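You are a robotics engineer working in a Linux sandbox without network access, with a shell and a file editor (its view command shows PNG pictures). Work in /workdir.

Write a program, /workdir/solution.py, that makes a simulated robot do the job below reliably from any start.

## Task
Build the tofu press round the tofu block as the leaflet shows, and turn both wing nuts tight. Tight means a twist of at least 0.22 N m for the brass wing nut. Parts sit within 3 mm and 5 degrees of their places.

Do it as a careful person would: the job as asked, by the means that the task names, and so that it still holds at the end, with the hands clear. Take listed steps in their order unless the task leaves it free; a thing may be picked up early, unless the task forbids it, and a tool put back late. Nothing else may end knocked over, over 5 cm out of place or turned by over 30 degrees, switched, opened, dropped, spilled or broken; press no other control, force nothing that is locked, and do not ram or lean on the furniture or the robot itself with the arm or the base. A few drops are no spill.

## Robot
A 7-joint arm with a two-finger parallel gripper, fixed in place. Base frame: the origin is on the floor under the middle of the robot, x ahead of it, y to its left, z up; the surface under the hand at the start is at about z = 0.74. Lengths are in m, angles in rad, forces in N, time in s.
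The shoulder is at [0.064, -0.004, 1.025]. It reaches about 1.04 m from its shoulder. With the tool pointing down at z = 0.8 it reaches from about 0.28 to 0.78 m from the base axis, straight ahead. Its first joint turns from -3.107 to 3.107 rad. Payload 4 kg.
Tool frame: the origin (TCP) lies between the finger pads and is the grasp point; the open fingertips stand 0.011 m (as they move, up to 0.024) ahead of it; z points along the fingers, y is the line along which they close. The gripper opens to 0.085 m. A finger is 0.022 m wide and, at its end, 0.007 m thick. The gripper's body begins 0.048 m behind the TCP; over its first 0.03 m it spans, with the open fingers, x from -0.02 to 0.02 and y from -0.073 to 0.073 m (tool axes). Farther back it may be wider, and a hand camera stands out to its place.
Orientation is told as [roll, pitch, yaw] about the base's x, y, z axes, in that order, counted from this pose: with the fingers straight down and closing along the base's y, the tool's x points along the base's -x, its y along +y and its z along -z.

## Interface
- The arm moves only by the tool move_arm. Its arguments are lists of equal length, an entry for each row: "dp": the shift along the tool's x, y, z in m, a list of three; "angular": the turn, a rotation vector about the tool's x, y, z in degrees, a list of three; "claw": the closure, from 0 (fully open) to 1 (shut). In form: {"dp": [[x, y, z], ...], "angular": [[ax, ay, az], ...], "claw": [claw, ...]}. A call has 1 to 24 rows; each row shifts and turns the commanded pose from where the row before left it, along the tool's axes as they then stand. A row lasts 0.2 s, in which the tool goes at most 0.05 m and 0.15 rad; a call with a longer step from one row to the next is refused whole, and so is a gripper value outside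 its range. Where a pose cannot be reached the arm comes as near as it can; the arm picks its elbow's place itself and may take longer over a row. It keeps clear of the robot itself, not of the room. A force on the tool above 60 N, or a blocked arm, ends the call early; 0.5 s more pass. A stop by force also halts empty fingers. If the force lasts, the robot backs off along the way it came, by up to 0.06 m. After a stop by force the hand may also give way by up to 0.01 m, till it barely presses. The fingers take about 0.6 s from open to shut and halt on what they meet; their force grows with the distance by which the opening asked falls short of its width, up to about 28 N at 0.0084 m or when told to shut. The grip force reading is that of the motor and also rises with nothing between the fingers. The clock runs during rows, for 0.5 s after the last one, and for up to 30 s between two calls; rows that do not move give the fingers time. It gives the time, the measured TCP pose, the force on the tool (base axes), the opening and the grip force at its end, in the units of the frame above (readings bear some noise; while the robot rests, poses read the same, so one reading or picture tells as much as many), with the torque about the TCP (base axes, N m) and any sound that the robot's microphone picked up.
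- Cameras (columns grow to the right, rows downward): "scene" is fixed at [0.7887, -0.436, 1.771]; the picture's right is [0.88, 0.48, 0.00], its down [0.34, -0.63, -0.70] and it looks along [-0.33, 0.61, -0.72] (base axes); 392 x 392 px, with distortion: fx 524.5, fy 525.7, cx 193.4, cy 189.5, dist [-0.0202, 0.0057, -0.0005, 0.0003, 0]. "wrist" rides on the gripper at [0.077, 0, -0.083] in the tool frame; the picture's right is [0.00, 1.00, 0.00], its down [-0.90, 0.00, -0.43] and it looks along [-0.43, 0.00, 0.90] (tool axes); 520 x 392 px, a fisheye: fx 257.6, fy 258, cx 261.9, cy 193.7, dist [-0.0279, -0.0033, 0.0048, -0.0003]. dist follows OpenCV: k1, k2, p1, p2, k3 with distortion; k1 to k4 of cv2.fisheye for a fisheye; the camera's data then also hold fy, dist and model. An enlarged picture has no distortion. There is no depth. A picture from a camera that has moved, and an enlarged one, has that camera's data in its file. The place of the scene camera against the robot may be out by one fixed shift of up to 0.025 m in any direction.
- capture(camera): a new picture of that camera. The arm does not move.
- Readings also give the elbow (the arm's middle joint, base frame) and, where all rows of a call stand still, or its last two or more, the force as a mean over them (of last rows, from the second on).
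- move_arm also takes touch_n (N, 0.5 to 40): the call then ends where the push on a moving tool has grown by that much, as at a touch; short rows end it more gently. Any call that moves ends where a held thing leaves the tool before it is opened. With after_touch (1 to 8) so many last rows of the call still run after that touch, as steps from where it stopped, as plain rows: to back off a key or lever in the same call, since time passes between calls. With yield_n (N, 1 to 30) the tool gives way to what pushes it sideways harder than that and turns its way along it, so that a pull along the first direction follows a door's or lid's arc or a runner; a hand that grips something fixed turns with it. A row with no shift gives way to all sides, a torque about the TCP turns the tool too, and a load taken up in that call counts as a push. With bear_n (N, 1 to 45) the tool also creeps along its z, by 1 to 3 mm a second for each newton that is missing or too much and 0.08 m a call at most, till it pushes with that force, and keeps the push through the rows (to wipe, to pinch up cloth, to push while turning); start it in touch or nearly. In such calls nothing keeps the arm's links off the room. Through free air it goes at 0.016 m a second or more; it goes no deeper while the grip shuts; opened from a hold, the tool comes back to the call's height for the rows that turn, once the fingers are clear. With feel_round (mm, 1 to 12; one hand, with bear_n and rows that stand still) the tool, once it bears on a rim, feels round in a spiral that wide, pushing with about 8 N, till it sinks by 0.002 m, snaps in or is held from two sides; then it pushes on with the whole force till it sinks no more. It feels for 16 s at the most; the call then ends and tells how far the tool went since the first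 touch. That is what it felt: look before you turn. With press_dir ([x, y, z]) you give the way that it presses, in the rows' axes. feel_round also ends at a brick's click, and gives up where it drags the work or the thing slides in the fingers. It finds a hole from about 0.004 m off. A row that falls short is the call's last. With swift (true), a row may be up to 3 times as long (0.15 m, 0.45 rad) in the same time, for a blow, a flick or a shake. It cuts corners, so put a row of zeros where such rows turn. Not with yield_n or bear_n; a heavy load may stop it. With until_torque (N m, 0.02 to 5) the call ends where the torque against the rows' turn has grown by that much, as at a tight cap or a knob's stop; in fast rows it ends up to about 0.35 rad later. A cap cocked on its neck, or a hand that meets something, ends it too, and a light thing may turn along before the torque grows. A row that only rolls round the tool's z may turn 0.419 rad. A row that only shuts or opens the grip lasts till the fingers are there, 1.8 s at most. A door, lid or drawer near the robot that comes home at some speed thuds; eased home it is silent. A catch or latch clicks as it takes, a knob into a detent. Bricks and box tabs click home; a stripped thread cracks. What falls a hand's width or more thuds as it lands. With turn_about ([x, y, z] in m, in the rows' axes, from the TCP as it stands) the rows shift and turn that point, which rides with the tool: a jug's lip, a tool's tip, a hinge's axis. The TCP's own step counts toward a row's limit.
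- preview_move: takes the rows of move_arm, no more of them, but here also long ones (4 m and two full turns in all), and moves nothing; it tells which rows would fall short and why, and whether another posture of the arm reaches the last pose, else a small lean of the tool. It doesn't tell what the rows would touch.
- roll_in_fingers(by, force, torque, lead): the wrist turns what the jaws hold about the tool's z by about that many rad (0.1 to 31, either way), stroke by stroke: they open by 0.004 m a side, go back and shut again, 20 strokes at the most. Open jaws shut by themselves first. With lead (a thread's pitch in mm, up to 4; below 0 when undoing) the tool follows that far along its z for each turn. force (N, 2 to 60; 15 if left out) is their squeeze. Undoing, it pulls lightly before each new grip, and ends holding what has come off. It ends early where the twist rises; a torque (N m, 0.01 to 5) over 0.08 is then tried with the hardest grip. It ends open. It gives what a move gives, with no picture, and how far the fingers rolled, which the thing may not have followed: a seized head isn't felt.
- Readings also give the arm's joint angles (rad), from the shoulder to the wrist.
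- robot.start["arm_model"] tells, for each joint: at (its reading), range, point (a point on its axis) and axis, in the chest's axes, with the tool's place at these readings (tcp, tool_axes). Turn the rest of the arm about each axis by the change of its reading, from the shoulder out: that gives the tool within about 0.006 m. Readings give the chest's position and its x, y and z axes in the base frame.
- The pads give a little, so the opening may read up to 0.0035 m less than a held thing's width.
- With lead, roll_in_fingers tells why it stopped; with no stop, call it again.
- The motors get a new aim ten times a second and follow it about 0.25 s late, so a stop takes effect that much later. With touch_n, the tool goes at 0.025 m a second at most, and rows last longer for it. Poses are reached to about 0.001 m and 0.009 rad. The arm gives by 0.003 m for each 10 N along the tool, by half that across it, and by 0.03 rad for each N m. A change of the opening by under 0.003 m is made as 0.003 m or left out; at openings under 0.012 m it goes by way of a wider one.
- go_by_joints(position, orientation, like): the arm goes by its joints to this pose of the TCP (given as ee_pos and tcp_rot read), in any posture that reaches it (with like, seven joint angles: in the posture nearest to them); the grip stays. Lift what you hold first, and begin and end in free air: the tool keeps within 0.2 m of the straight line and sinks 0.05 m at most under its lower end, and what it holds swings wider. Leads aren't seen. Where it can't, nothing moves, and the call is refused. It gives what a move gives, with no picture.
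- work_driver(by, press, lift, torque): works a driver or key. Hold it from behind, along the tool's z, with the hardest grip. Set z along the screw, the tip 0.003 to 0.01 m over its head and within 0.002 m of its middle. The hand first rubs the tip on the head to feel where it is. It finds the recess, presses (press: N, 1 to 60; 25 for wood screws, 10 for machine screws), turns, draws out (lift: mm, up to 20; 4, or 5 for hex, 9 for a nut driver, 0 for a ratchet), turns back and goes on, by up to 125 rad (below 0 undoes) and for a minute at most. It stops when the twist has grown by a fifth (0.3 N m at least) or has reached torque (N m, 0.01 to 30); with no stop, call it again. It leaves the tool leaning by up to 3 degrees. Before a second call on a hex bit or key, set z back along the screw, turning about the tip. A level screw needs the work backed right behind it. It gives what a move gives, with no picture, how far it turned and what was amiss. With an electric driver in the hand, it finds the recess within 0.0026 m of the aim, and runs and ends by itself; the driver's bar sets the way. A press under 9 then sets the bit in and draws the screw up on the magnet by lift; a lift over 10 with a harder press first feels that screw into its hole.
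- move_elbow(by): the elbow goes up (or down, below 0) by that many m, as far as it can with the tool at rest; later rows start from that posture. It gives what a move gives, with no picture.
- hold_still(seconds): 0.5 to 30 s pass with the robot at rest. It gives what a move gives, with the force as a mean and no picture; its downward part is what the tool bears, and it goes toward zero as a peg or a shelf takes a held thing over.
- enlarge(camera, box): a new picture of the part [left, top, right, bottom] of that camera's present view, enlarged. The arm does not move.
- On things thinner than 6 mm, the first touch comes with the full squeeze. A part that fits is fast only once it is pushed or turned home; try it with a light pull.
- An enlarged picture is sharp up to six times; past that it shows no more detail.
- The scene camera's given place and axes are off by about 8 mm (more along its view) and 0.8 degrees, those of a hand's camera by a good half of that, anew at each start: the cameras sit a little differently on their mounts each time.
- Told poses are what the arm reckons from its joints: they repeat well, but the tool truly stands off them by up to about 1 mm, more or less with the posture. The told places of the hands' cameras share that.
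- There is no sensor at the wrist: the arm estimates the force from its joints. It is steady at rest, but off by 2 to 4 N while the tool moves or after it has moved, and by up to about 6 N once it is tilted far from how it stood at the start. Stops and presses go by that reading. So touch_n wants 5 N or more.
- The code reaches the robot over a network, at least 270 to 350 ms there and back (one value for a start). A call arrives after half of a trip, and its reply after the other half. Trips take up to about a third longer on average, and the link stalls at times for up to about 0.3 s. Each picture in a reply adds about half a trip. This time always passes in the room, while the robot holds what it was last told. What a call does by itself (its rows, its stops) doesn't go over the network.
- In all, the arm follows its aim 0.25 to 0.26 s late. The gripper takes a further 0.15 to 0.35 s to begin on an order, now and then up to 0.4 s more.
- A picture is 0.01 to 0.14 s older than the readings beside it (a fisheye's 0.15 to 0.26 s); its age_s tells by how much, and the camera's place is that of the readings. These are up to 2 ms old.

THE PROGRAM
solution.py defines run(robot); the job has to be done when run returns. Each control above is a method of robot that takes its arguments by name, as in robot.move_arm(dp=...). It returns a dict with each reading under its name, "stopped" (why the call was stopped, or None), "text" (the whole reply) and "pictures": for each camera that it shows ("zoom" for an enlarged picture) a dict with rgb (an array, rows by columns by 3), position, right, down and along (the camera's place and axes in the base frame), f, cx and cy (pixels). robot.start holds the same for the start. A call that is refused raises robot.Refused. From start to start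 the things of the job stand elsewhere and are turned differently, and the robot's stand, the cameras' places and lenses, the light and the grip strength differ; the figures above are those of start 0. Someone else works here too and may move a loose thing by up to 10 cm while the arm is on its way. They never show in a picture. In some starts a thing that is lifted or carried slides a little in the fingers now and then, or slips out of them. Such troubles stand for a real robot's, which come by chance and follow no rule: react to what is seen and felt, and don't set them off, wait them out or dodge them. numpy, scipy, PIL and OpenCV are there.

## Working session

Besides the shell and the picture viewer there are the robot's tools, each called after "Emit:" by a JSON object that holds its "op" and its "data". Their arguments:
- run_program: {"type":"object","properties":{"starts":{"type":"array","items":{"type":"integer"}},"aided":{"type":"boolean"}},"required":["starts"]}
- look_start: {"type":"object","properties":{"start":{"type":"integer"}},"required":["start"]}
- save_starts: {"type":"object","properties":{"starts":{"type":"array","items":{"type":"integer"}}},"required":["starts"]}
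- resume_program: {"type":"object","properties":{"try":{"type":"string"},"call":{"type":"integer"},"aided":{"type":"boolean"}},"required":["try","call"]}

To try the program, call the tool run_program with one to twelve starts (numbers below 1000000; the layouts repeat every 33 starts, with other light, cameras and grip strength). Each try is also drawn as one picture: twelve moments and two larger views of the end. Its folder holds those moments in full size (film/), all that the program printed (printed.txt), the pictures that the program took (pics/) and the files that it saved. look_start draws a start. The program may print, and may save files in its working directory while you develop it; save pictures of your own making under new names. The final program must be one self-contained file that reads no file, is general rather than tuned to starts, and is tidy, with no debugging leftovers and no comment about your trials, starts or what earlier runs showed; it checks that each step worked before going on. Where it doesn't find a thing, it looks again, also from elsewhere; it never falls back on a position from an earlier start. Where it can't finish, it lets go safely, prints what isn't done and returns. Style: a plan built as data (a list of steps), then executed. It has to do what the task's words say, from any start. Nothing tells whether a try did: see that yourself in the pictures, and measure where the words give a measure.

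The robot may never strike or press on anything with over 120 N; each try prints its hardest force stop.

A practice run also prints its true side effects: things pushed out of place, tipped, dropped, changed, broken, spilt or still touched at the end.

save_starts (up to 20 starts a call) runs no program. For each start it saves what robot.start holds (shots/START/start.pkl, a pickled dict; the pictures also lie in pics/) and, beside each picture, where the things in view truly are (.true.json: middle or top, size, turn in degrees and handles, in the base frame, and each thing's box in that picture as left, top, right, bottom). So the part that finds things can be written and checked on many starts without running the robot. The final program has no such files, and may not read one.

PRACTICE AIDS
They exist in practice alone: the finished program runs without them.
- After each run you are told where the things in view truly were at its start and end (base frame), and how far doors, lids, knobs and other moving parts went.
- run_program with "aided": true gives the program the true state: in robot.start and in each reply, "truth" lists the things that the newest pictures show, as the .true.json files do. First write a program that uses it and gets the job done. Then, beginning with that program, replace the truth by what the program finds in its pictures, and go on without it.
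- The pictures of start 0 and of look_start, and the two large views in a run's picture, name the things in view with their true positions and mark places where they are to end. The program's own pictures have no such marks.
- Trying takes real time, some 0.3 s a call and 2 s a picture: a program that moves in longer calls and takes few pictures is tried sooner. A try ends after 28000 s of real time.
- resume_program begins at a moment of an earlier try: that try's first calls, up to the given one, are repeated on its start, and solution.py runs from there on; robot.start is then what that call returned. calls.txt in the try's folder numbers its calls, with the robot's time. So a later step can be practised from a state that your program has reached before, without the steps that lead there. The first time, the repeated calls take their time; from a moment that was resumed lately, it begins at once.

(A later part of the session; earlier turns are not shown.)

```bash
cd /workdir; cat src/e_bench.py src/f_plan.py
```

```text
# ---------------------------------------------------------------- looking and moving among the things

CLEAR_Z = TABLE_Z + 0.155


class Lost(Trouble):
    """A thing is not where it was thought to be."""

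    def __init__(self, thing):
        super().__init__(f"the {thing.name} is not where it was")
        self.thing = thing


class Bench:
    """The robot at its table, and what it knows of the things there."""

    def __init__(self, robot):
        self.robot, self.arm = robot, Arm(robot)
        self.kin = self.arm.kin
        self.camera = Camera(robot.start["pictures"]["wrist"], self.arm.tool)
        self.things = [Thing(kind) for kind in SCENE for _ in range(kind.count)]
        self.bed, self.load, self.width = self.things[0], None, 0.0

    def where(self, thing):
        return self.arm.tool @ thing.pose if thing.held else thing.pose

    def outline(self, thing):
        return apply(self.where(thing), thing.shape.points)

    def wide_view(self):
        return View(self.robot.capture(camera="wrist")["pictures"]["wrist"], self.camera, self.arm.opening)

    def close_views(self, points, margin=8, most=3):
        """Enlarged pictures that together hold these points."""
        lens = self.camera.lens
        size = np.array(lens["rgb"].shape[1::-1])
        pixels = np.clip(to_pixels(lens, apply(inv(self.camera.at(self.arm.tool)), points)), 0, size)
        low, high = pixels.min(0) - margin, pixels.max(0) + margin
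        count = int(np.clip(np.ceil((high - low).max() / max((high - low).min(), 150) - 0.15), 1, most))
        half = np.clip(max((high - low).min(), (high - low).max() / count) / 2, 44, 130)
        slack = np.maximum((high - low) / 2 - half, 0) * (count > 1)
        views = []
        for t in np.linspace(-1, 1, count):
            middle = np.clip((low + high) / 2 + t * slack, half, size - half)
            reply = self.robot.enlarge(camera="wrist", box=[int(v) for v in np.r_[middle - half, middle + half]])
            views.append(View(reply["pictures"]["zoom"], self.camera, self.arm.opening))
        return views

    def viewpoints(self, spot, distances):
        """Poses from which the camera sees a spot from sides that differ as much as can be."""
        tools = np.array([turn(z=yaw) @ turn(x=aside) @ turn(y=ahead) @ DOWN for yaw, aside, ahead in itertools.product(
            np.arange(12) * 30 * DEG, np.array([0, 18, -18]) * DEG, np.array([14, -4]) * DEG)])
        eyes = tools @ self.camera.mount
        sights = unit(eyes[:, :3, :3] @ [0, -0.1, 1])
        traits, relief, chosen = np.c_[sights, 0.3 * eyes[:, :3, 0]], Relief(self.things, 0.02), {}
        for distance in distances:
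            tools[:, :3, 3] = spot - distance * sights - eyes[:, :3, 3]
            poses = np.array([self.aloft(tool, 0.66) for tool in tools])
            usable = (abs(self.kin.joints(poses)[:, 6]) < 2.7) & relief.clears(spread(poses, hand(WIDEST).corners))
            novelty = cdist(traits, traits[list(chosen)]).min(1) if chosen else -sights[:, 2]
            best = np.argmax(np.where(usable, novelty - 10 * norm((poses - tools)[:, :2, 3]), -np.inf))
            chosen[best] = poses[best]
        return sorted(chosen.values(), key=lambda tool: self.kin.joints(tool)[6])

    def lowest(self, tool):
        points = [hand(self.arm.opening).corners]
        if self.load:
            points.append(apply(self.load.pose, self.load.shape.corners))
        return apply(tool, np.vstack(points))[:, 2].min()

    def aloft(self, tool, radius=np.inf):
        return self.kin.within_reach(lifted(tool, max(0, CLEAR_Z - self.lowest(tool))), radius)

    def fingers_empty(self):
        return self.arm.dropped or self.arm.opening < self.width - 8 * MM

    def check_load(self):
        if self.load and self.fingers_empty():
            raise Trouble(f"the {self.load.name} slipped out of the fingers")

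    def move(self, *poses, **options):
        finished = self.arm.follow(poses, **options)
        self.check_load()
        if not finished:
            raise Trouble("the arm was stopped: " + self.arm.stopped)

    def lower(self, *poses, push=9):
        """Goes gently through the poses; tells how far above the last something stopped the hand."""
        finished = self.arm.follow(poses, step=4 * MM, touch_n=push)
        self.check_load()
        if not finished: note("  lower stopped", self.arm.stopped, self.arm.force, tw(inv(poses[-1]) @ self.arm.tool))
        return 0.0 if finished else self.arm.tool[2, 3] - poses[-1][2, 3]

    def rise(self, height, way=UP):
        first = shift(*way * min(height, 0.03)) @ self.arm.aim
        self.move(self.kin.within_reach(first), self.kin.within_reach(lifted(first, max(height - 0.03, 0))), step=0.012)

    def travel(self, goal):
        """Rises above everything, swings round by the joints and comes down to the goal."""
        start, end = self.aloft(self.arm.tool), self.aloft(goal)
        first, last = self.kin.joints(start), self.kin.joints(end)
        if not self.kin.reaches(end):
            raise Trouble("a pose is out of reach")
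        way = [start]
        if self.kin.reaches(start):
            count = int(np.ceil(max(abs(last - first).max() / 0.12, norm(end[:3, 3] - start[:3, 3]) / 0.03)))
            way += [self.aloft(self.kin.tool(first + (last - first) * t), 0.58 + 0.2 * abs(2 * t - 1) ** 3)
                    for t in np.arange(1, count) / count] + [end]
        self.move(*way, step=0.04)
        if abs(self.arm.angles - last).max() > 0.3:
            if not self.arm.take_posture(end):
                self.move(end)
            self.check_load()
        self.move(self.kin.within_reach(goal))


SURE = 1.2


class Lookout(Bench):
    """Finds the things, and finds them again when they have moved."""

    def __init__(self, robot):
        super().__init__(robot)
        scene = robot.start["pictures"]["scene"]
        eye, along = np.array(scene["position"]), np.array(scene["along"])
        x, y = (eye + along * (TABLE_Z - eye[2]) / along[2] - self.kin.shoulder)[:2]
        self.ahead = shift(*self.kin.shoulder[:2]) @ turn(z=np.arctan2(y, x))
        self.random, self.surveys = np.random.default_rng(0), 0
        self.tint = self.spots = self.rim = None

    def missing(self):
        return [t for t in self.things if t.pose is None]

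    def views_round(self, spot, distances, radius):
        """Wide views and close views of a spot, from several sides."""
        wide, close = [], []
        for tool in self.viewpoints(spot, distances):
            self.travel(tool)
            wide.append(self.wide_view())
            close += self.close_views(spot + np.c_[circle(0, 0, radius, 8), np.zeros(8)], 0, 1)
        return wide, close

    def views_of_table(self):
        """Wide views from an arc over the table; every other time the camera faces the other way."""
        side, views = (-1) ** self.surveys, []
        self.surveys += 1
        self.arm.grip(WIDEST)
        tools = [self.ahead @ turn(z=swing) @ shift(0.47, 0, TABLE_Z + 0.42) @ turn(z=side * np.pi / 2)
                 @ turn(y=20 * DEG) @ DOWN for swing in np.linspace(-60, 60, 6) * DEG]
        for tool in min(tools, tools[::-1], key=lambda way: norm((way[0] - self.arm.tool)[:3, 3])):
            self.travel(tool)
            views.append(self.wide_view())
        return views

    def find(self, things, views, spots, tumbled=False, hints=()):
        if not things:
            return
        overheads = [Overhead(view, self.tint) for view in views]
        for thing in things:
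            near = spots[norm(spots[:, :2]) < (1.1 if thing.kind is LEAFLET_STAND else 0.9)]
            merit = locate(thing, overheads, self.things, near, self.random, tumbled,
                           [hints[thing]] if thing in hints else [])
            note("  found", thing.name, merit, tw(thing.pose))
            if merit < SURE:
                thing.pose = None

    def survey(self):
        """Makes out the table, measures the camera's error on the bed, and finds all things."""
        views = self.views_of_table()
        view, middle = views[len(views) // 2], square(apply(self.ahead, [0.48, 0, 0]), 0.2, 40).reshape(-1, 3)
        samples = tints(view.sample(view.rgb, view.pixels(middle[view.sees(middle)])))
        self.tint = table_tint(samples, np.median(samples, axis=0))
        spots = square((0, 0), 1.1, 551).reshape(-1, 3)
        self.spots = spots[inside(table_rim([Overhead(view, self.tint) for view in views]), spots) > 0]
        for thing in self.things:
            thing.pose = None
        locate(self.bed, [Overhead(view, self.tint) for view in views], self.things, self.spots, self.random)
        self.find([t for t in self.things if t.kind is LEAFLET_STAND], views, self.spots)
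        wide, close = self.views_round(self.bed.pose[:3, 3] + 0.03 * UP, (0.27, 0.42, 0.3, 0.34, 0.3), 0.125)
        calibrate(close + views, self.bed, [self.bed])
        self.find(self.missing(), views + wide, self.spots)
        parts = [t for t in self.things if t.pose is not None and (t.kind.grips or t is self.bed)]
        fit(close + views + wide, {t: in_plane(t.pose[2, :3], 3, 0.2, 3, 0.1) for t in parts}, self.things, CAMERA_PLAY)
        self.rim = ConvexHull(np.vstack([apply(t.pose, t.shape.corners)[:, :2] for t in parts])).equations
        note("  survey", snap(views, self.things, self.things), tw(self.camera.error))

    def carry_along(self, before):
        """Moves what is built on the bed by as much as the bed's pose has changed."""
        if abs(wrap(heading(self.bed.pose) - heading(before))) > np.pi / 2:
            self.bed.pose = self.bed.pose @ HALF_TURN
        for thing in self.things:
            if thing.seat:
                thing.pose = self.bed.pose @ inv(before) @ thing.pose

    def sits_in(self, part, seat):
        """Whether a part is in a seat, as nearly as the job needs."""
        return any((abs(misfit(part.shape, self.where(part), self.bed.pose @ place)) < seat.slack).all()
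                   for place in seat.places)

    def confirm(self, thing, views):
        """Whether a thing still is about where it was, as far as it can be seen."""
        before = thing.pose
        play = sigmas(2, 2, 1, 1, 1, 2) if thing.seat else in_plane(thing.pose[2, :3], 2, 0.3, 2, 0.1)
        share, length = fit(views, {thing: play}, self.things, reaches=(3, 2, 1.2, 0.8, 0.6))[thing]
        hidden = length < len(views) * 0.3 * norm(thing.shape.size)
        note("  confirm", thing.name, share, length, hidden, tw(inv(before) @ thing.pose))
        if hidden:
            thing.pose = before
        if thing is self.bed:
            self.carry_along(before)
        return hidden or share > (FOUND if thing.kind.grips else 0.4) and (not thing.seat or self.sits_in(thing, thing.seat))

    def review(self, spot):
        """Looks at a place from several sides and brings the poses of the things there up to date."""
        wide, close = self.views_round(np.r_[spot[:2], TABLE_Z + 0.04], (0.33, 0.3, 0.33, 0.3), 0.1)
        views, near = wide + close, self.spots[norm(self.spots[:, :2] - spot[:2]) < 0.26]
        self.find(self.missing(), views, near, True)
        doubted = {}
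        for thing in self.things:
            if thing.pose is None or norm(thing.middle[:2] - spot[:2]) > 0.22 or self.confirm(thing, views):
                continue
            if thing is self.bed:
                before = thing.pose
                self.find([thing], views, near, hints={thing: before})
                thing.pose = before if thing.pose is None else thing.pose
                self.carry_along(before)
            else:
                doubted[thing] = thing.pose
        for thing in doubted:
            thing.pose = None
        if doubted:
            self.find(self.missing(), views, near, True, doubted)
        for thing, before in doubted.items():
            if thing.pose is None and (thing.seat or not thing.kind.grips):
                thing.pose = before
            if thing.seat and not self.sits_in(thing, thing.seat):
                thing.seat = None
        note("  review", snap(wide[:1] + close, self.things, self.things))

    def find_missing(self):
        """Looks over the whole table for what is missing, and then closely at whatever seems to be it."""
        missing = self.missing()
        if missing:
            views = self.views_of_table()
            overheads = [Overhead(view, self.tint) for view in views]
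            for thing in missing:
                if thing.pose is None:
                    locate(thing, overheads, self.things, self.spots[norm(self.spots[:, :2]) < 0.9], self.random, True)
                    spot, thing.pose = thing.middle, None
                    self.review(spot)


# ---------------------------------------------------------------- choosing grips

ROOM = 9 * MM
HOVER = 0.06
MOST_TIP = 3 * DEG


def gap(opening, tool, things):
    """The least distance between the hand and the things, which are given as (shape, pose)."""
    body, least = hand(opening), np.inf
    for shape, T in things:
        least = min(least, shape.distance(apply(inv(T) @ tool, body.points)).min(),
                    body.distance(apply(inv(tool) @ T, shape.points)).min())
    return least


@dataclass
class Move:
    """How to take a part (a grip, and the tool's pose on it), and where to: a target or a rest."""
    part: Thing
    grip: Grip
    approach: np.ndarray
    to: np.ndarray
    final: bool
    cost: float


def way_out(tool):
    """The direction nearest to straight up in which the fingers slide along what they hold."""
    return unit(UP - tool[2, 1] * tool[:3, 1])


class Planner:
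    """Finds grips that take a part to its place, by way of the table where no single grip does."""

    def __init__(self, bench, part):
        self.kin, self.rim, self.barred, self.width = bench.kin, bench.rim, bench.barred, bench.width
        self.part, self.kind = part, part.kind
        self.relief = Relief([t for t in bench.things if t is not part])

    def effort(self, tools):
        """How awkward poses are for the arm; infinite where they, or the way up, are out of reach."""
        q = self.kin.joints(tools)
        effort = (q[..., 6] / 2.6) ** 4 + (q[..., 4] / 1.5) ** 2 + (q[..., 5] / 1.9) ** 6 + (0.3 / q[..., 3]) ** 2
        above = lifted(tools, HOVER + 0.02)
        swerve = norm((self.kin.within_reach(above) - above)[..., :2, 3])
        free = np.isfinite(effort) & (swerve < 0.025) & self.kin.reaches(self.kin.within_reach(lifted(tools, 0.16)))
        return np.where(free, effort + swerve / 0.02, np.inf)

    def efforts(self, tools, grips):
        """The effort of each of the grips, with the tool at these poses and the hand over the table."""
        possible = (tools[:, 2, 2] < -np.cos(53 * DEG)) & (abs(tools[:, 2, 1]) < np.sin(40 * DEG))
        lowest = np.einsum("nij,nj->ni", grips.corners[possible], tools[possible, 2, :3]).min(1, initial=0.1)
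        possible[possible] = lowest + tools[possible, 2, 3] > TABLE_Z + 1.5 * MM
        efforts = np.full(len(tools), np.inf)
        efforts[possible] = self.effort(tools[possible]) + 4 * tools[possible, 2, 1] ** 2
        return efforts

    def has_room(self, tool, width):
        points = apply(tool, hand(width + 2 * ROOM).points)
        return self.relief.clears(points) and self.relief.clears(points + 0.03 * way_out(tool))

    def placements(self):
        for spot, room in self.relief.free_spots(self.kin.shoulder[:2], self.rim):
            for rest, yaw in itertools.product(self.kind.rests, np.arange(12) * 30 * DEG):
                T = self.kind.resting(rest, *spot, yaw)
                points = apply(T, self.kind.shape.points[::3])
                if all(self.relief.clears(points + [*side, 0]) for side in circle(0, 0, 0.012, 4)):
                    yield T, 0.05 / room + norm(spot - self.part.pose[:2, 3])

    def parking(self, tool):
        """A pose of the tool, turned about the upright, that sets the held part down in a free place."""
        options = []
        for (spot, room), yaw in itertools.product(self.relief.free_spots(self.kin.shoulder[:2], self.rim),
                                                   np.arange(12) * 30 * DEG):
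            turned = turn(z=yaw) @ tool
            points = apply(turned @ self.part.pose, self.part.shape.points)
            lowest = min(points[:, 2].min(), apply(turned, hand(self.width).corners)[:, 2].min())
            offset = np.r_[spot - points[:, :2].mean(0), TABLE_Z + MM - lowest]
            if self.relief.clears(points + offset) and self.has_room(shift(*offset) @ turned, self.width):
                options.append((self.effort(shift(*offset) @ turned) + 0.2 / room, shift(*offset) @ turned))
        effort, best = min(options, key=lambda option: option[0], default=(np.inf, None))
        if effort == np.inf:
            raise Trouble(f"there is no room to put the {self.part.name} down")
        return best

    def first_move(self, targets, entry):
        move = self.search(targets, entry, [], self.kind.fitting)
        placements = [] if move else list(self.placements())
        for skew in np.array([0, 4, -4, 7, -7, 11, -11]) * DEG:
            move = move or self.search(targets, entry, placements, self.kind.handling, skew)
        return move

    def search(self, targets, entry, placements, grips, skew=0.0):
        """The first move of the cheapest chain of moves; room for the hand is checked as needed."""
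        approaches = np.array([grip.askew(skew) for grip in grips.all])
        tools = [self.part.pose @ approaches] + [T @ grips.tools for T, _ in placements]
        tolls = np.array([np.inf] + [5 + toll for _, toll in placements])
        efforts = np.array([self.efforts(row, grips) for row in tools])
        efforts[0, [(self.part, grip) in self.barred for grip in grips.all]] = np.inf
        entries = [lifted(T, entry) for T in targets]
        endings = np.array([np.minimum(self.effort(T @ grips.tools),
                                       self.effort(self.kin.tipped(T, T[:3, 3], MOST_TIP) @ grips.tools) + 12)
                            for T in entries])
        endings[:, len(self.kind.grips):] = np.inf
        checked = set()
        while True:
            values, stops = [grips.costs + endings.min(0)], []
            for _ in range(4 if placements else 0):
                onward = efforts + (tolls + (efforts + values[-1]).min(1))[:, None]
                stops.append(onward.argmin(0))
                values.append(grips.costs + onward.min(0))
            totals = np.array(values) + efforts[0]
            if skew:
                totals[0] = np.inf
            if totals.min() == np.inf:
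                return None
            depth, first = np.unravel_index(totals.argmin(), totals.shape)
            chain, n = [0], first
            for level in reversed(range(depth)):
                chain.append(stops[level][n])
                n = np.argmin(efforts[chain[-1]] + values[level])
            if checked.issuperset(chain):
                goal = placements[chain[1] - 1][0] if depth else targets[endings[:, first].argmin()]
                return Move(self.part, grips.all[first], approaches[first], goal, not depth,
                            totals.min() + abs(skew) / DEG)
            for k in set(chain) - checked:
                for n in np.flatnonzero(np.isfinite(efforts[k])):
                    if not self.has_room(tools[k][n], grips.all[n].width):
                        efforts[k, n] = np.inf
                checked.add(k)
```

```bash
cd /workdir; cat src/g_hands.py src/h_nuts.py src/i_job.py
```

```text
# ---------------------------------------------------------------- taking, putting down and fitting

class Builder(Lookout):
    """Takes parts and sets them down, looking before and after."""

    def __init__(self, robot):
        super().__init__(robot)
        self.barred, self.stray, self.inspected = set(), None, False

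    def measure(self, thing):
        """Looks closely at a thing on the table or in the hand; tells how far it had moved."""
        before = thing.pose
        views = self.close_views(self.outline(thing), 14)
        share = track(views, thing, self.things, 7 * MM, 8 * DEG)
        moved = norm(apply(thing.pose, thing.shape.corners) - apply(before, thing.shape.corners)).max()
        note("  measure", snap(views, self.things, [thing]), thing.name, share, tw(inv(before) @ thing.pose))
        if share < FOUND:
            thing.pose = before
            raise Lost(thing)
        return moved

    def take(self, move):
        """Picks a part up; False if it was found so far from its place that the grip must be chosen anew."""
        part, grip, arm = move.part, move.grip, self.arm
        way = way_out(part.pose @ grip.tool)
        arm.grip(grip.width + 2 * ROOM)
        self.travel(shift(*way * HOVER) @ part.pose @ move.approach)
        if self.measure(part) > 5 * MM:
            return False
        tool = part.pose @ move.approach
        self.move(self.kin.within_reach(shift(*way * 0.04) @ tool))
        if self.lower(tool) > 2 * MM:
            self.barred.add((part, grip))
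            raise Trouble(f"the hand met something on its way to the {part.name}")
        arm.grip(grip.width - part.kind.squeeze)
        note("  grip", part.name, arm.opening * 1000, arm.stopped, arm.force)
        if abs(arm.opening - grip.width + min(part.kind.squeeze - MM, 0)) > 6 * MM:
            arm.grip(grip.width + 2 * ROOM)
            raise Lost(part)
        slid = twist(inv(arm.tool) @ part.pose @ move.approach) * [1, 0, 1, 0, 1, 0]
        part.pose, part.held = pose(slid[:3], slid[3:]) @ inv(grip.tool), True
        self.load, self.width, self.barred = part, grip.width, set()
        if part.kind is TOFU_BLOCK:
            part.shape = tofu_block(arm.opening / MM)
        self.rise(HOVER + 0.02, way)
        self.measure(part)
        return True

    def let_go(self, room=ROOM):
        part = self.load
        part.pose, part.shape, part.held, self.load = self.where(part), part.kind.shape, False, None
        self.arm.grip(max(self.width, self.arm.opening) + 2 * room)

    def put_down(self, place):
        part = self.load
        self.travel(lifted(place, HOVER) @ inv(part.pose))
        self.measure(part)
        self.move(self.kin.within_reach(lifted(place, 0.02) @ inv(part.pose)), step=0.015)
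        if self.lower(lifted(place, 0.5 * MM) @ inv(part.pose)) > 4 * MM:
            raise Trouble(f"there is no room to put the {part.name} down")
        self.let_go()
        part.pose = place
        self.rise(HOVER)
        self.measure(part)

    def fetch(self, seat):
        """Gets a part into the hand, held so that it can go into the seat; tells which way round."""
        for _ in range(8):
            targets = [self.bed.pose @ place for place in seat.places]
            parts = [t for t in self.things if t.kind is seat.kind and t.pose is not None and not t.seat]
            moves = [Planner(self, part).first_move(targets, seat.entry + 5 * MM) for part in parts]
            if not any(moves):
                raise Trouble(f"no {seat.kind.name} can be gripped")
            move = min(filter(None, moves), key=lambda move: (move.part is not self.stray, move.cost))
            note(" move", seat.kind.name, move.final, move.cost, tw(move.part.pose), tw(move.to), tw(move.grip.tool))
            if self.take(move):
                if move.final:
                    return inv(self.bed.pose) @ move.to
                self.put_down(move.to)
        raise Trouble(f"the {seat.kind.name} could not be got into a fitting grip")

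    def look_at_bed(self):
        """Measures the bed with what is built on it, and the part in the hand."""
        bed, before = self.bed, self.bed.pose
        bed.pose = on_table(*before[:2, 3], heading(before))
        views = self.close_views(np.vstack([self.outline(t) for t in (bed, self.load) if t]), 0)
        free = {bed: sigmas(2, 2, 0.4, 0.03, 0.03, 1)}
        if self.load:
            free[self.load] = in_plane(self.load.pose[1, :3], 3, 0.3, 5, 0.3)
            p0 = self.load.pose
        found = fit(views, free, self.things, reaches=(3, 2, 1.2, 0.8, 0.6, 0.5))
        note("  bed", snap(views, self.things, free), tw(inv(before) @ bed.pose), np.array(found[bed]), *([tw(inv(p0) @ self.load.pose), np.array(found[self.load])] if self.load else []))
        if found[bed][0] < 0.4:
            bed.pose = before
            raise Lost(bed)
        self.carry_along(before)
        if self.load and found[self.load][0] < FOUND:
            self.measure(self.load)

    def tool_for(self, place, height):
        """The tool's pose with the load over a place on the bed, tipped a little if the arm needs that."""
        over = self.bed.pose @ lifted(place, height)
        tools = [self.kin.tipped(over @ inv(self.load.pose), over[:3, 3], angle)
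                 for angle in np.linspace(0, 1.3 * MOST_TIP, 20)]
        return tools[np.argmax(self.kin.reaches(np.array(tools)))]

    def line_up(self, place, height):
        """Holds the load that high over its place, looking and correcting till it is true."""
        for _ in range(4):
            aimed = self.tool_for(place, height)
            self.move(self.kin.within_reach(aimed), step=0.01)
            expected = aimed @ self.load.pose, self.bed.pose
            self.look_at_bed()
            off = misfit(self.load.shape, inv(self.bed.pose) @ aimed @ self.load.pose, inv(expected[1]) @ expected[0])
            if norm(off[:3]) + norm(off[3:]) * norm(self.load.shape.size) / 2 < 1.3 * MM:
                break
        self.move(self.tool_for(place, height), step=0.003)

    def release_height(self, place):
        """How far over its place the load must be let go for the fingers to keep off what is built."""
        built = [(t.shape, t.pose) for t in self.things if t.seat or t is self.bed]
        for height in np.arange(0.7, 6, 0.5) * MM:
            if gap(self.width + 6 * MM, self.tool_for(place, height), built) > 1.2 * MM:
                return height
        raise Trouble(f"the {self.load.name} sits badly in the fingers")

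    def insert(self, place, entry):
        """Lowers the load into its place; where it catches, lifts it, looks and tries again."""
        part, top = self.load, entry + 5 * MM
        self.travel(self.tool_for(place, entry + 0.04))
        self.measure(part)
        self.look_at_bed()
        for aside in np.array([(0, 0), (0, 0), (0, 1), (0, -1), (1, 0), (-1, 0)]) * MM:
            self.line_up(place @ shift(*aside), top)
            height = self.release_height(place)
            note("  at entry", misfit(part.shape, self.where(part), self.bed.pose @ place) * [1e3, 1e3, 1e3, 57.3, 57.3, 57.3], height * 1000)
            heights = np.linspace(top, height, int((top - height) / (3.9 * MM)) + 2)[1:]
            short = self.lower(*[self.tool_for(place @ shift(*aside), h) for h in heights])
            self.look_at_bed()
            off = misfit(part.shape, self.where(part), self.bed.pose @ place)
            note("  down", short * 1000, off * [1e3, 1e3, 1e3, 57.3, 57.3, 57.3], self.arm.force)
            if off[2] < height + np.clip(entry / 2, 2 * MM, 4 * MM) and norm(off[3:]) < 3.5 * DEG:
                return
            self.rise(top - short)
        raise Trouble(f"the {part.name} does not go into its place")

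    def install(self, seat):
        """Brings a part into the seat, unless one has fallen into it, and checks that it sits there."""
        part = next((t for t in self.things if t.kind is seat.kind and t.pose is not None and self.sits_in(t, seat)), None)
        if not part:
            place, part = self.fetch(seat), self.load
            self.insert(place, seat.entry)
            self.let_go(3 * MM)
            part.pose, part.seat = self.bed.pose @ place, seat
            self.rise(0.05)
            self.look_at_bed()
            views = self.close_views(self.outline(part))
            good = self.confirm(part, views)
            note("  placed", snap(views, self.things, [part]), good)
            if not good:
                part.seat = None
                raise Lost(part)
        part.seat, part.tight, self.inspected = seat, False, False

    def occupant(self, seat):
        return next((t for t in self.things if t.seat is seat), None)

    def free_hand(self):
        """Sets down whatever may still be held; tells where the part has to be looked for."""
        part = self.load
        if not self.fingers_empty():
            self.rise(HOVER)
            tool = Planner(self, part).parking(self.arm.tool)
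            self.travel(lifted(tool, 0.04))
            self.lower(tool, push=6)
        self.let_go()
        spot, part.pose, self.stray = part.middle, None, part
        return spot

    def recover(self, trouble):
        """Frees the hand, backs off and looks anew where things may have changed."""
        lost = trouble.thing if isinstance(trouble, Lost) else None
        spots = [lost.middle if lost and lost.pose is not None and not lost.held else self.arm.tool[:3, 3]]
        if self.load:
            spots.insert(0, self.free_hand())
        if self.lowest(self.arm.tool) < CLEAR_Z:
            self.rise(HOVER)
        if self.rim is not None:
            self.arm.grip(WIDEST)
            self.review(spots[0])
            if norm(spots[-1][:2] - spots[0][:2]) > 0.1:
                self.review(spots[-1])
            self.find_missing()


# ---------------------------------------------------------------- turning the wing nuts

PITCH = 1.25 * MM
BAR_TOP = (SHOULDER + 14) * MM
ROUND_HUB, ROUND_WINGS = 21 * MM, 60 * MM
WING_LAG = 30 * DEG
TWIST_FELT, TWIST_WANTED = 0.4, 0.6


class NutTurner:
    """Turns a wing nut by half turns. The fingers lie loosely round its hub and push its wings."""

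    def __init__(self, bench, nut):
        self.bench, self.arm, self.nut = bench, bench.arm, nut
        planner = Planner(bench, nut)
        out = nut.pose[:2, 3] - bench.kin.shoulder[:2]
        sweep = np.array([turn(z=a) for a in np.arange(0, 181, 15) * DEG])
        options = []
        for lean, start in itertools.product(np.array([0, 6, 10, 14, 18]) * DEG, np.arange(24) * 15 * DEG):
            self.stance = (turn(z=np.arctan2(out[1], out[0])) @ turn(y=-lean) @ DOWN @ turn(z=start)
                           @ shift(z=5 * MM - fingertip(ROUND_HUB)))
            tools = self.tool() @ sweep
            effort = planner.effort(tools).max() + lean / (10 * DEG)
            if effort < np.inf and all(planner.relief.clears(apply(T, hand(ROUND_WINGS).points)) for T in tools):
                options.append((effort, self.stance))
        if not options:
            raise Trouble("there is no room to turn the wing nut")
        self.stance = min(options, key=lambda option: option[0])[1]

    def tool(self, roll=0.0):
        return shift(*self.nut.pose[:3, 3] + [0, 0, 13 * MM]) @ self.stance @ turn(z=roll)

    def roll(self, angle, step, **options):
        count = max(1, round(abs(angle) / step))
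        return self.arm.send([np.r_[np.zeros(5), angle / count]] * count, **options)

    def height(self):
        """Looks at the nut; tells how far it is above the bar."""
        nut, things = self.nut, self.bench.things
        views = self.bench.close_views(self.bench.outline(nut), 20, 1)
        before = nut.pose
        sweep(views, nut, things, [sigmas(0, 0, 4, 0, 0, 0), sigmas(0, 0, 0, 0, 0, 20)])
        share = fit(views, {nut: sigmas(0.3, 0.3, 2, 0.1, 0.1, 10)}, things)[nut][0]
        note("  nut", snap(views, things, [nut]), share, tw(inv(before) @ nut.pose), (inv(self.bench.bed.pose) @ nut.pose)[2, 3] * 1000)
        if share < FOUND:
            raise Lost(nut)
        height = (inv(self.bench.bed.pose) @ nut.pose)[2, 3] - BAR_TOP
        nut.pose = shift(*before[:2, 3], nut.pose[2, 3]) @ turn(z=heading(nut.pose))
        return height

    def feels_tight(self):
        """Turns on in small steps while the twist is there but not yet as wanted."""
        felt = []
        for _ in range(12):
            self.roll(4 * DEG, 4 * DEG)
            felt.append(self.arm.torque[2])
            if len(felt) > 1 and min(felt[-2:]) > TWIST_WANTED or len(felt) > 4 and max(felt) < TWIST_FELT / 2:
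                break
        note("  felt", np.array(felt), self.arm.opening * 1000)
        return min(felt[-2:]) > TWIST_WANTED

    def stroke(self, start):
        """One stroke from that roll of the hand to the end of its half turn; True if the nut is tight."""
        self.bench.move(self.tool(start), angle=20 * DEG)
        self.arm.grip(ROUND_HUB)
        before = heading(self.arm.tool)
        tight = not self.roll(np.pi - start, 8 * DEG, until_torque=TWIST_FELT) and self.feels_tight()
        turned = (before - heading(self.arm.tool) + 0.5) % (2 * np.pi) - 0.5
        self.arm.grip(ROUND_WINGS)
        drop = min(PITCH * turned / (2 * np.pi), self.nut.pose[2, 3] - self.bench.bed.pose[2, 3] - BAR_TOP)
        self.nut.pose = shift(*self.nut.pose[:3, 3] - [0, 0, drop]) @ turn(z=heading(self.arm.tool) + WING_LAG)
        return tight

    def alignment(self):
        """The roll in the hand's half turn at which the fingers can shut on either side of the wings."""
        return (heading(self.tool()) - heading(self.nut.pose) + WING_LAG / 2 + WING_LAG) % np.pi - WING_LAG

    def tighten(self):
        self.arm.grip(ROUND_WINGS)
        self.bench.travel(lifted(self.tool(self.alignment()), 0.03))
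        self.height()
        if self.bench.lower(self.tool(self.alignment())) > 2 * MM:
            raise Trouble("the hand met something at the wing nut")
        for _ in range(20):
            start = self.alignment()
            self.roll(start - twist(inv(self.tool()) @ self.arm.aim @ turn(z=-np.pi / 2))[5] - np.pi / 2, 22 * DEG)
            tight = self.stroke(start)
            note("  stroke", start / DEG, tight, self.arm.angles[[2, 6]])
            if tight:
                break
        height = self.height()
        self.bench.rise(0.04)
        if not tight or height > 1.5 * MM:
            raise Trouble("the wing nut does not go down tight on the bar")
        self.nut.tight = True


# ---------------------------------------------------------------- the plan

class Survey:
    title = "finding all parts"

    def done(self, builder):
        return builder.rim is not None and not any(t.kind.grips for t in builder.missing())

    def do(self, builder):
        if builder.rim is None:
            builder.survey()
        builder.find_missing()
        for thing in builder.missing():
            if thing.kind.grips:
                raise Trouble(f"the {thing.name} cannot be found")


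@dataclass(frozen=True)
class Fit:
    seat: Seat

    @property
    def title(self):
        return f"fitting the {self.seat.name}"

    def done(self, builder):
        return builder.occupant(self.seat) is not None

    def do(self, builder):
        builder.install(self.seat)


@dataclass(frozen=True)
class Tighten:
    seat: Seat

    @property
    def title(self):
        return f"tightening the {self.seat.name}"

    def done(self, builder):
        return getattr(builder.occupant(self.seat), "tight", False)

    def do(self, builder):
        NutTurner(builder, builder.occupant(self.seat)).tighten()


class Inspect:
    title = "checking the finished press"

    def done(self, builder):
        return builder.inspected

    def do(self, builder):
        builder.arm.grip(WIDEST)
        builder.review(builder.bed.middle)
        builder.inspected = True


def seat(name, kind, x, y, z, entry, turned=SAME):
    return Seat(name, kind, shift(x * MM, y * MM, z * MM) @ turned, entry * MM)


FIRST_NUT = seat("first wing nut", WING_NUT, STUD_X, 0, 123.5, 7)
SECOND_NUT = seat("second wing nut", WING_NUT, -STUD_X, 0, 123.5, 7)
PLAN = [
    Survey(),
    Fit(seat("drain board", DRAIN_BOARD, 0, 0, RECESS_FLOOR, 4)),
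    Fit(seat("tofu", TOFU_BLOCK, 0, 0, 32, 3)),
    Fit(seat("first long board", LONG_BOARD, 0, 36, GROOVE_FLOOR, 9)),
    Fit(seat("second long board", LONG_BOARD, 0, -36, GROOVE_FLOOR, 9)),
    Fit(seat("first short board", SHORT_BOARD, 54, 0, BED_TOP, 61, QUARTER_TURN)),
    Fit(seat("second short board", SHORT_BOARD, -54, 0, BED_TOP, 61, QUARTER_TURN)),
    Fit(seat("lid", PRESS_LID, 0, 0, 73, 9)),
    Fit(seat("cross bar", CROSS_BAR, 0, 0, SHOULDER, 27)),
    Fit(FIRST_NUT),
    Tighten(FIRST_NUT),
    Fit(SECOND_NUT),
    Tighten(SECOND_NUT),
    Inspect(),
]
ATTEMPTS = 16


def execute(plan, builder):
    """Does the first step that is not done, again and again, recovering from troubles on the way."""
    attempts, trouble = collections.Counter(), None
    while pending := [step for step in plan if not step.done(builder)]:
        attempts[pending[0]] += 1
        if attempts[pending[0]] > ATTEMPTS:
            return
        try:
            if trouble:
                builder.recover(trouble)
                trouble = None
            else:
                note("STEP", pending[0].title, len(builder.robot.log))
                pending[0].do(builder)
        except (Trouble, builder.robot.Refused) as error:
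            note("TROUBLE", str(error), len(builder.robot.log))
            print(f"While {pending[0].title}: {error}.")
            trouble = error


def withdraw(builder):
    """Leaves the hand empty and clear of everything."""
    for _ in range(3):
        try:
            if builder.load:
                builder.free_hand()
            builder.move(builder.aloft(lifted(builder.arm.tool, 0.05)), step=0.015)
            return
        except (Trouble, builder.robot.Refused) as error:
            print(f"While withdrawing: {error}.")


def run(robot):
    builder = Builder(robot)
    try:
        execute(PLAN, builder)
    finally:
        withdraw(builder)
    undone = [step.title for step in PLAN if not step.done(builder)]
    print("Not done: " + "; ".join(undone) + "." if undone else "The press is built and both wing nuts are tight.")
```

```bash
cd /workdir; sed -n 1,175p runs/029_start35/note.txt | grep -v "cand\|sighting" | cut -c1-190
```

```text
STEP finding all parts 1
  found leaflet 1.08 [802.26, 68.52, 740.16, -0.22, -0.15, -90.33]
  coarse [3.85, -0.55, 3.08, -0.3, 0.1, 0.66]
  fine [3.72, -0.4, 2.9, -0.29, 0.09, 0.72] 0.83
  found leaflet 1.61 [794.86, 59.8, 740.77, -0.11, 0.46, -90.79]
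  found tofu 2.0 [411.74, -133.02, 745.33, -0.0, -0.2, -120.3]
  found drain board 1.96 [601.35, 104.15, 739.98, 0.13, 0.04, -107.61]
  found cross bar 1.87 [590.44, -147.04, 740.33, -0.07, -0.3, 79.74]
  found lid 1.58 [357.68, -295.97, 740.1, -0.06, 0.11, -28.82]
  found long board 1.78 [612.4, 357.25, 746.32, 0.0, 0.01, -124.33]
  found long board 1.66 [571.4, 385.02, 745.92, 0.1, -0.07, -124.11]
  found short board 1.71 [530.0, 413.03, 745.87, 0.05, -0.22, -124.43]
  found short board 1.71 [488.64, 441.71, 745.93, 0.06, -0.03, -124.54]
  found wing nut 1.4 [360.05, 266.75, 748.77, 62.07, -79.53, -79.52]
  found wing nut 1.16 [289.97, 428.72, 748.86, 68.46, 70.52, 70.52]
  found rack 1.59 [550.96, 399.8, 739.21, 0.29, 0.29, -123.97]
  found dish 1.55 [412.61, -133.82, 738.79, -0.65, -0.7, 63.0]
  survey #1 [3.95, 0.08, 2.92, -0.25, 0.09, 0.62]
  found wing nut 1.47 [290.83, 442.06, 749.82, 81.05, 46.44, 46.35]
  confirm short board 0.98 1.11 False [1.03, -0.32, 0.16, 0.0, 0.01, 0.71]
  confirm wing nut 0.76 0.83 False [0.32, 0.14, -0.96, 0.0, 0.67, -0.0]
  confirm wing nut 0.71 1.31 False [0.04, 0.08, 0.02, 0.0, -0.27, -0.01]
  review #2
STEP fitting the drain board 90
 move drain board True 0.6 [601.02, 104.57, 740.11, 0.13, 0.05, -107.43] [417.15, 99.51, 758.77, -0.05, -0.04, 116.0] [-3.74, 0.0, 28.06, -0.0, -168.0, -0.0]
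  measure #3 drain board 0.69 [-0.08, -0.7, -0.26, 0.0, -0.19, 0.04]
  grip drain board 51.5 None [-1.91, 0.79, -0.08]
TROUBLE the drain board slipped out of the fingers 100
  found drain board 1.9 [602.35, 105.77, 740.31, -0.17, -0.05, -103.44]
  confirm press bed 0.64 5.35 False [-0.57, -0.2, -0.38, -0.06, 0.0, 0.16]
  confirm leaflet 0.71 3.41 False [-1.06, -0.04, 1.08, -0.2, -0.04, 0.07]
  confirm drain board 0.71 2.47 False [0.01, -0.02, 0.01, -0.01, -0.01, 0.01]
  review #4
STEP fitting the drain board 124
 move drain board True 0.62 [602.32, 105.77, 740.32, -0.19, -0.05, -103.43] [416.73, 99.94, 758.39, -0.01, 0.02, 116.16] [-3.74, 0.0, 28.06, -0.0, -168.0, -0.0]
  measure #5 drain board 0.68 [-0.24, -0.3, -0.41, 0.04, 0.03, -0.17]
  grip drain board 51.5 None [-0.58, 0.95, -1.15]
  measure #6 drain board 0.91 [2.75, -0.09, -2.51, 0.02, -2.46, -0.17]
  measure #7 drain board 0.91 [-2.35, -0.26, 1.24, 0.0, 4.47, 0.12]
  bed #8 [0.21, 0.22, 0.04, 0.01, 0.01, -0.16] [0.93, 0.57] [0.05, -0.09, -0.06, 0.04, 0.31, 0.05] [0.91, 0.25]
  bed #9 [0.39, -0.1, 0.09, -0.0, -0.0, 0.1] [0.89, 0.81] [-0.34, 0.02, 0.32, -0.03, -0.57, 0.07] [0.75, 0.37]
  at entry [0.31, -0.17, 9.34, -0.08, -0.38, -0.1] 0.7
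  bed #10 [-0.08, 0.08, 0.18, -0.0, 0.0, -0.01] [0.97, 0.92] [0.52, -0.07, -0.54, 0.04, 0.74, -0.09] [0.78, 0.26]
  down 0.0 [0.53, 0.02, 0.46, 0.07, 1.06, -0.09] [-0.88, 2.87, -1.01]
  bed #11 [-0.34, -0.24, -0.38, 0.0, 0.0, -0.07] [0.91, 0.89]
  confirm drain board 0.96 0.24 False [-1.02, -0.93, 0.41, -0.36, 1.43, -0.28]
  placed #12 True
STEP fitting the tofu 154
 move tofu True 0.21 [412.01, -132.87, 745.55, -0.01, -0.24, -120.13] [416.77, 99.76, 772.31, 0.01, 0.0, 116.03] [-0.0, 0.0, 27.51, 0.0, 180.0, 0.0]
  measure #13 tofu 0.99 [-0.06, -0.66, -0.37, -0.0, 0.09, 0.27]
  grip tofu 46.1 None [1.08, 0.2, 1.18]
  measure #14 tofu 0.99 [0.79, -0.08, 0.02, 0.08, -0.1, -0.08]
  measure #15 tofu 0.96 [-0.02, 0.07, -5.65, 0.18, -0.06, 0.05]
  bed #16 [0.04, -0.05, -0.07, 0.0, 0.0, 0.01] [0.9, 0.52] [-0.03, 0.04, 0.01, 0.11, 0.05, -0.03] [0.99, 0.22]
  bed #17 [-0.06, 0.13, 0.25, 0.01, 0.01, 0.01] [0.92, 0.63] [-0.03, 0.03, -0.01, 0.07, -0.0, 0.0] [0.99, 0.32]
  at entry [-0.12, 0.27, 7.86, -0.2, -0.02, 0.09] 0.7
  bed #18 [-0.02, -0.0, -0.07, -0.0, -0.0, -0.01] [0.94, 0.66] [0.06, -0.01, 0.16, 0.04, -0.14, 0.0] [1.0, 0.31]
  down 0.0 [-0.08, 0.12, 0.89, -0.16, -0.16, 0.1] [-1.89, 1.3, -2.34]
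  bed #19 [-0.08, 0.06, -0.28, -0.01, -0.0, -0.03] [0.92, 0.71]
  confirm tofu 0.99 0.29 False [-0.45, -0.33, -0.61, 0.28, 0.21, 0.4]
  placed #20 True
STEP fitting the first long board 187
 move long board True 0.28 [570.86, 385.43, 745.97, 0.12, -0.07, -124.13] [449.2, 115.71, 754.14, 0.01, 0.0, 116.01] [-9.0, 0.0, 84.27, 0.0, 180.0, 0.0]
  measure #21 long board 0.96 [0.6, -1.12, 0.13, 0.03, -0.1, 0.15]
  grip long board 12.2 None [0.47, 0.07, -0.96]
  measure #22 long board 1.0 [0.41, 0.14, 0.19, 0.17, -0.23, 0.09]
TROUBLE the long board slipped out of the fingers 201
  found long board 1.08 [546.94, 368.37, 749.8, 44.93, 23.68, 52.44]
  confirm long board 0.37 3.15 False [0.64, -1.06, 0.85, 0.15, 0.0, 0.11]
  confirm short board 0.85 2.2 False [0.72, -0.72, 0.42, -0.09, -0.01, 0.5]
  confirm short board 0.9 1.25 False [-0.17, -0.71, -0.23, -0.03, -0.05, 0.03]
  confirm rack 0.49 8.42 False [0.8, -1.11, 0.86, -0.06, -0.05, 0.02]
```

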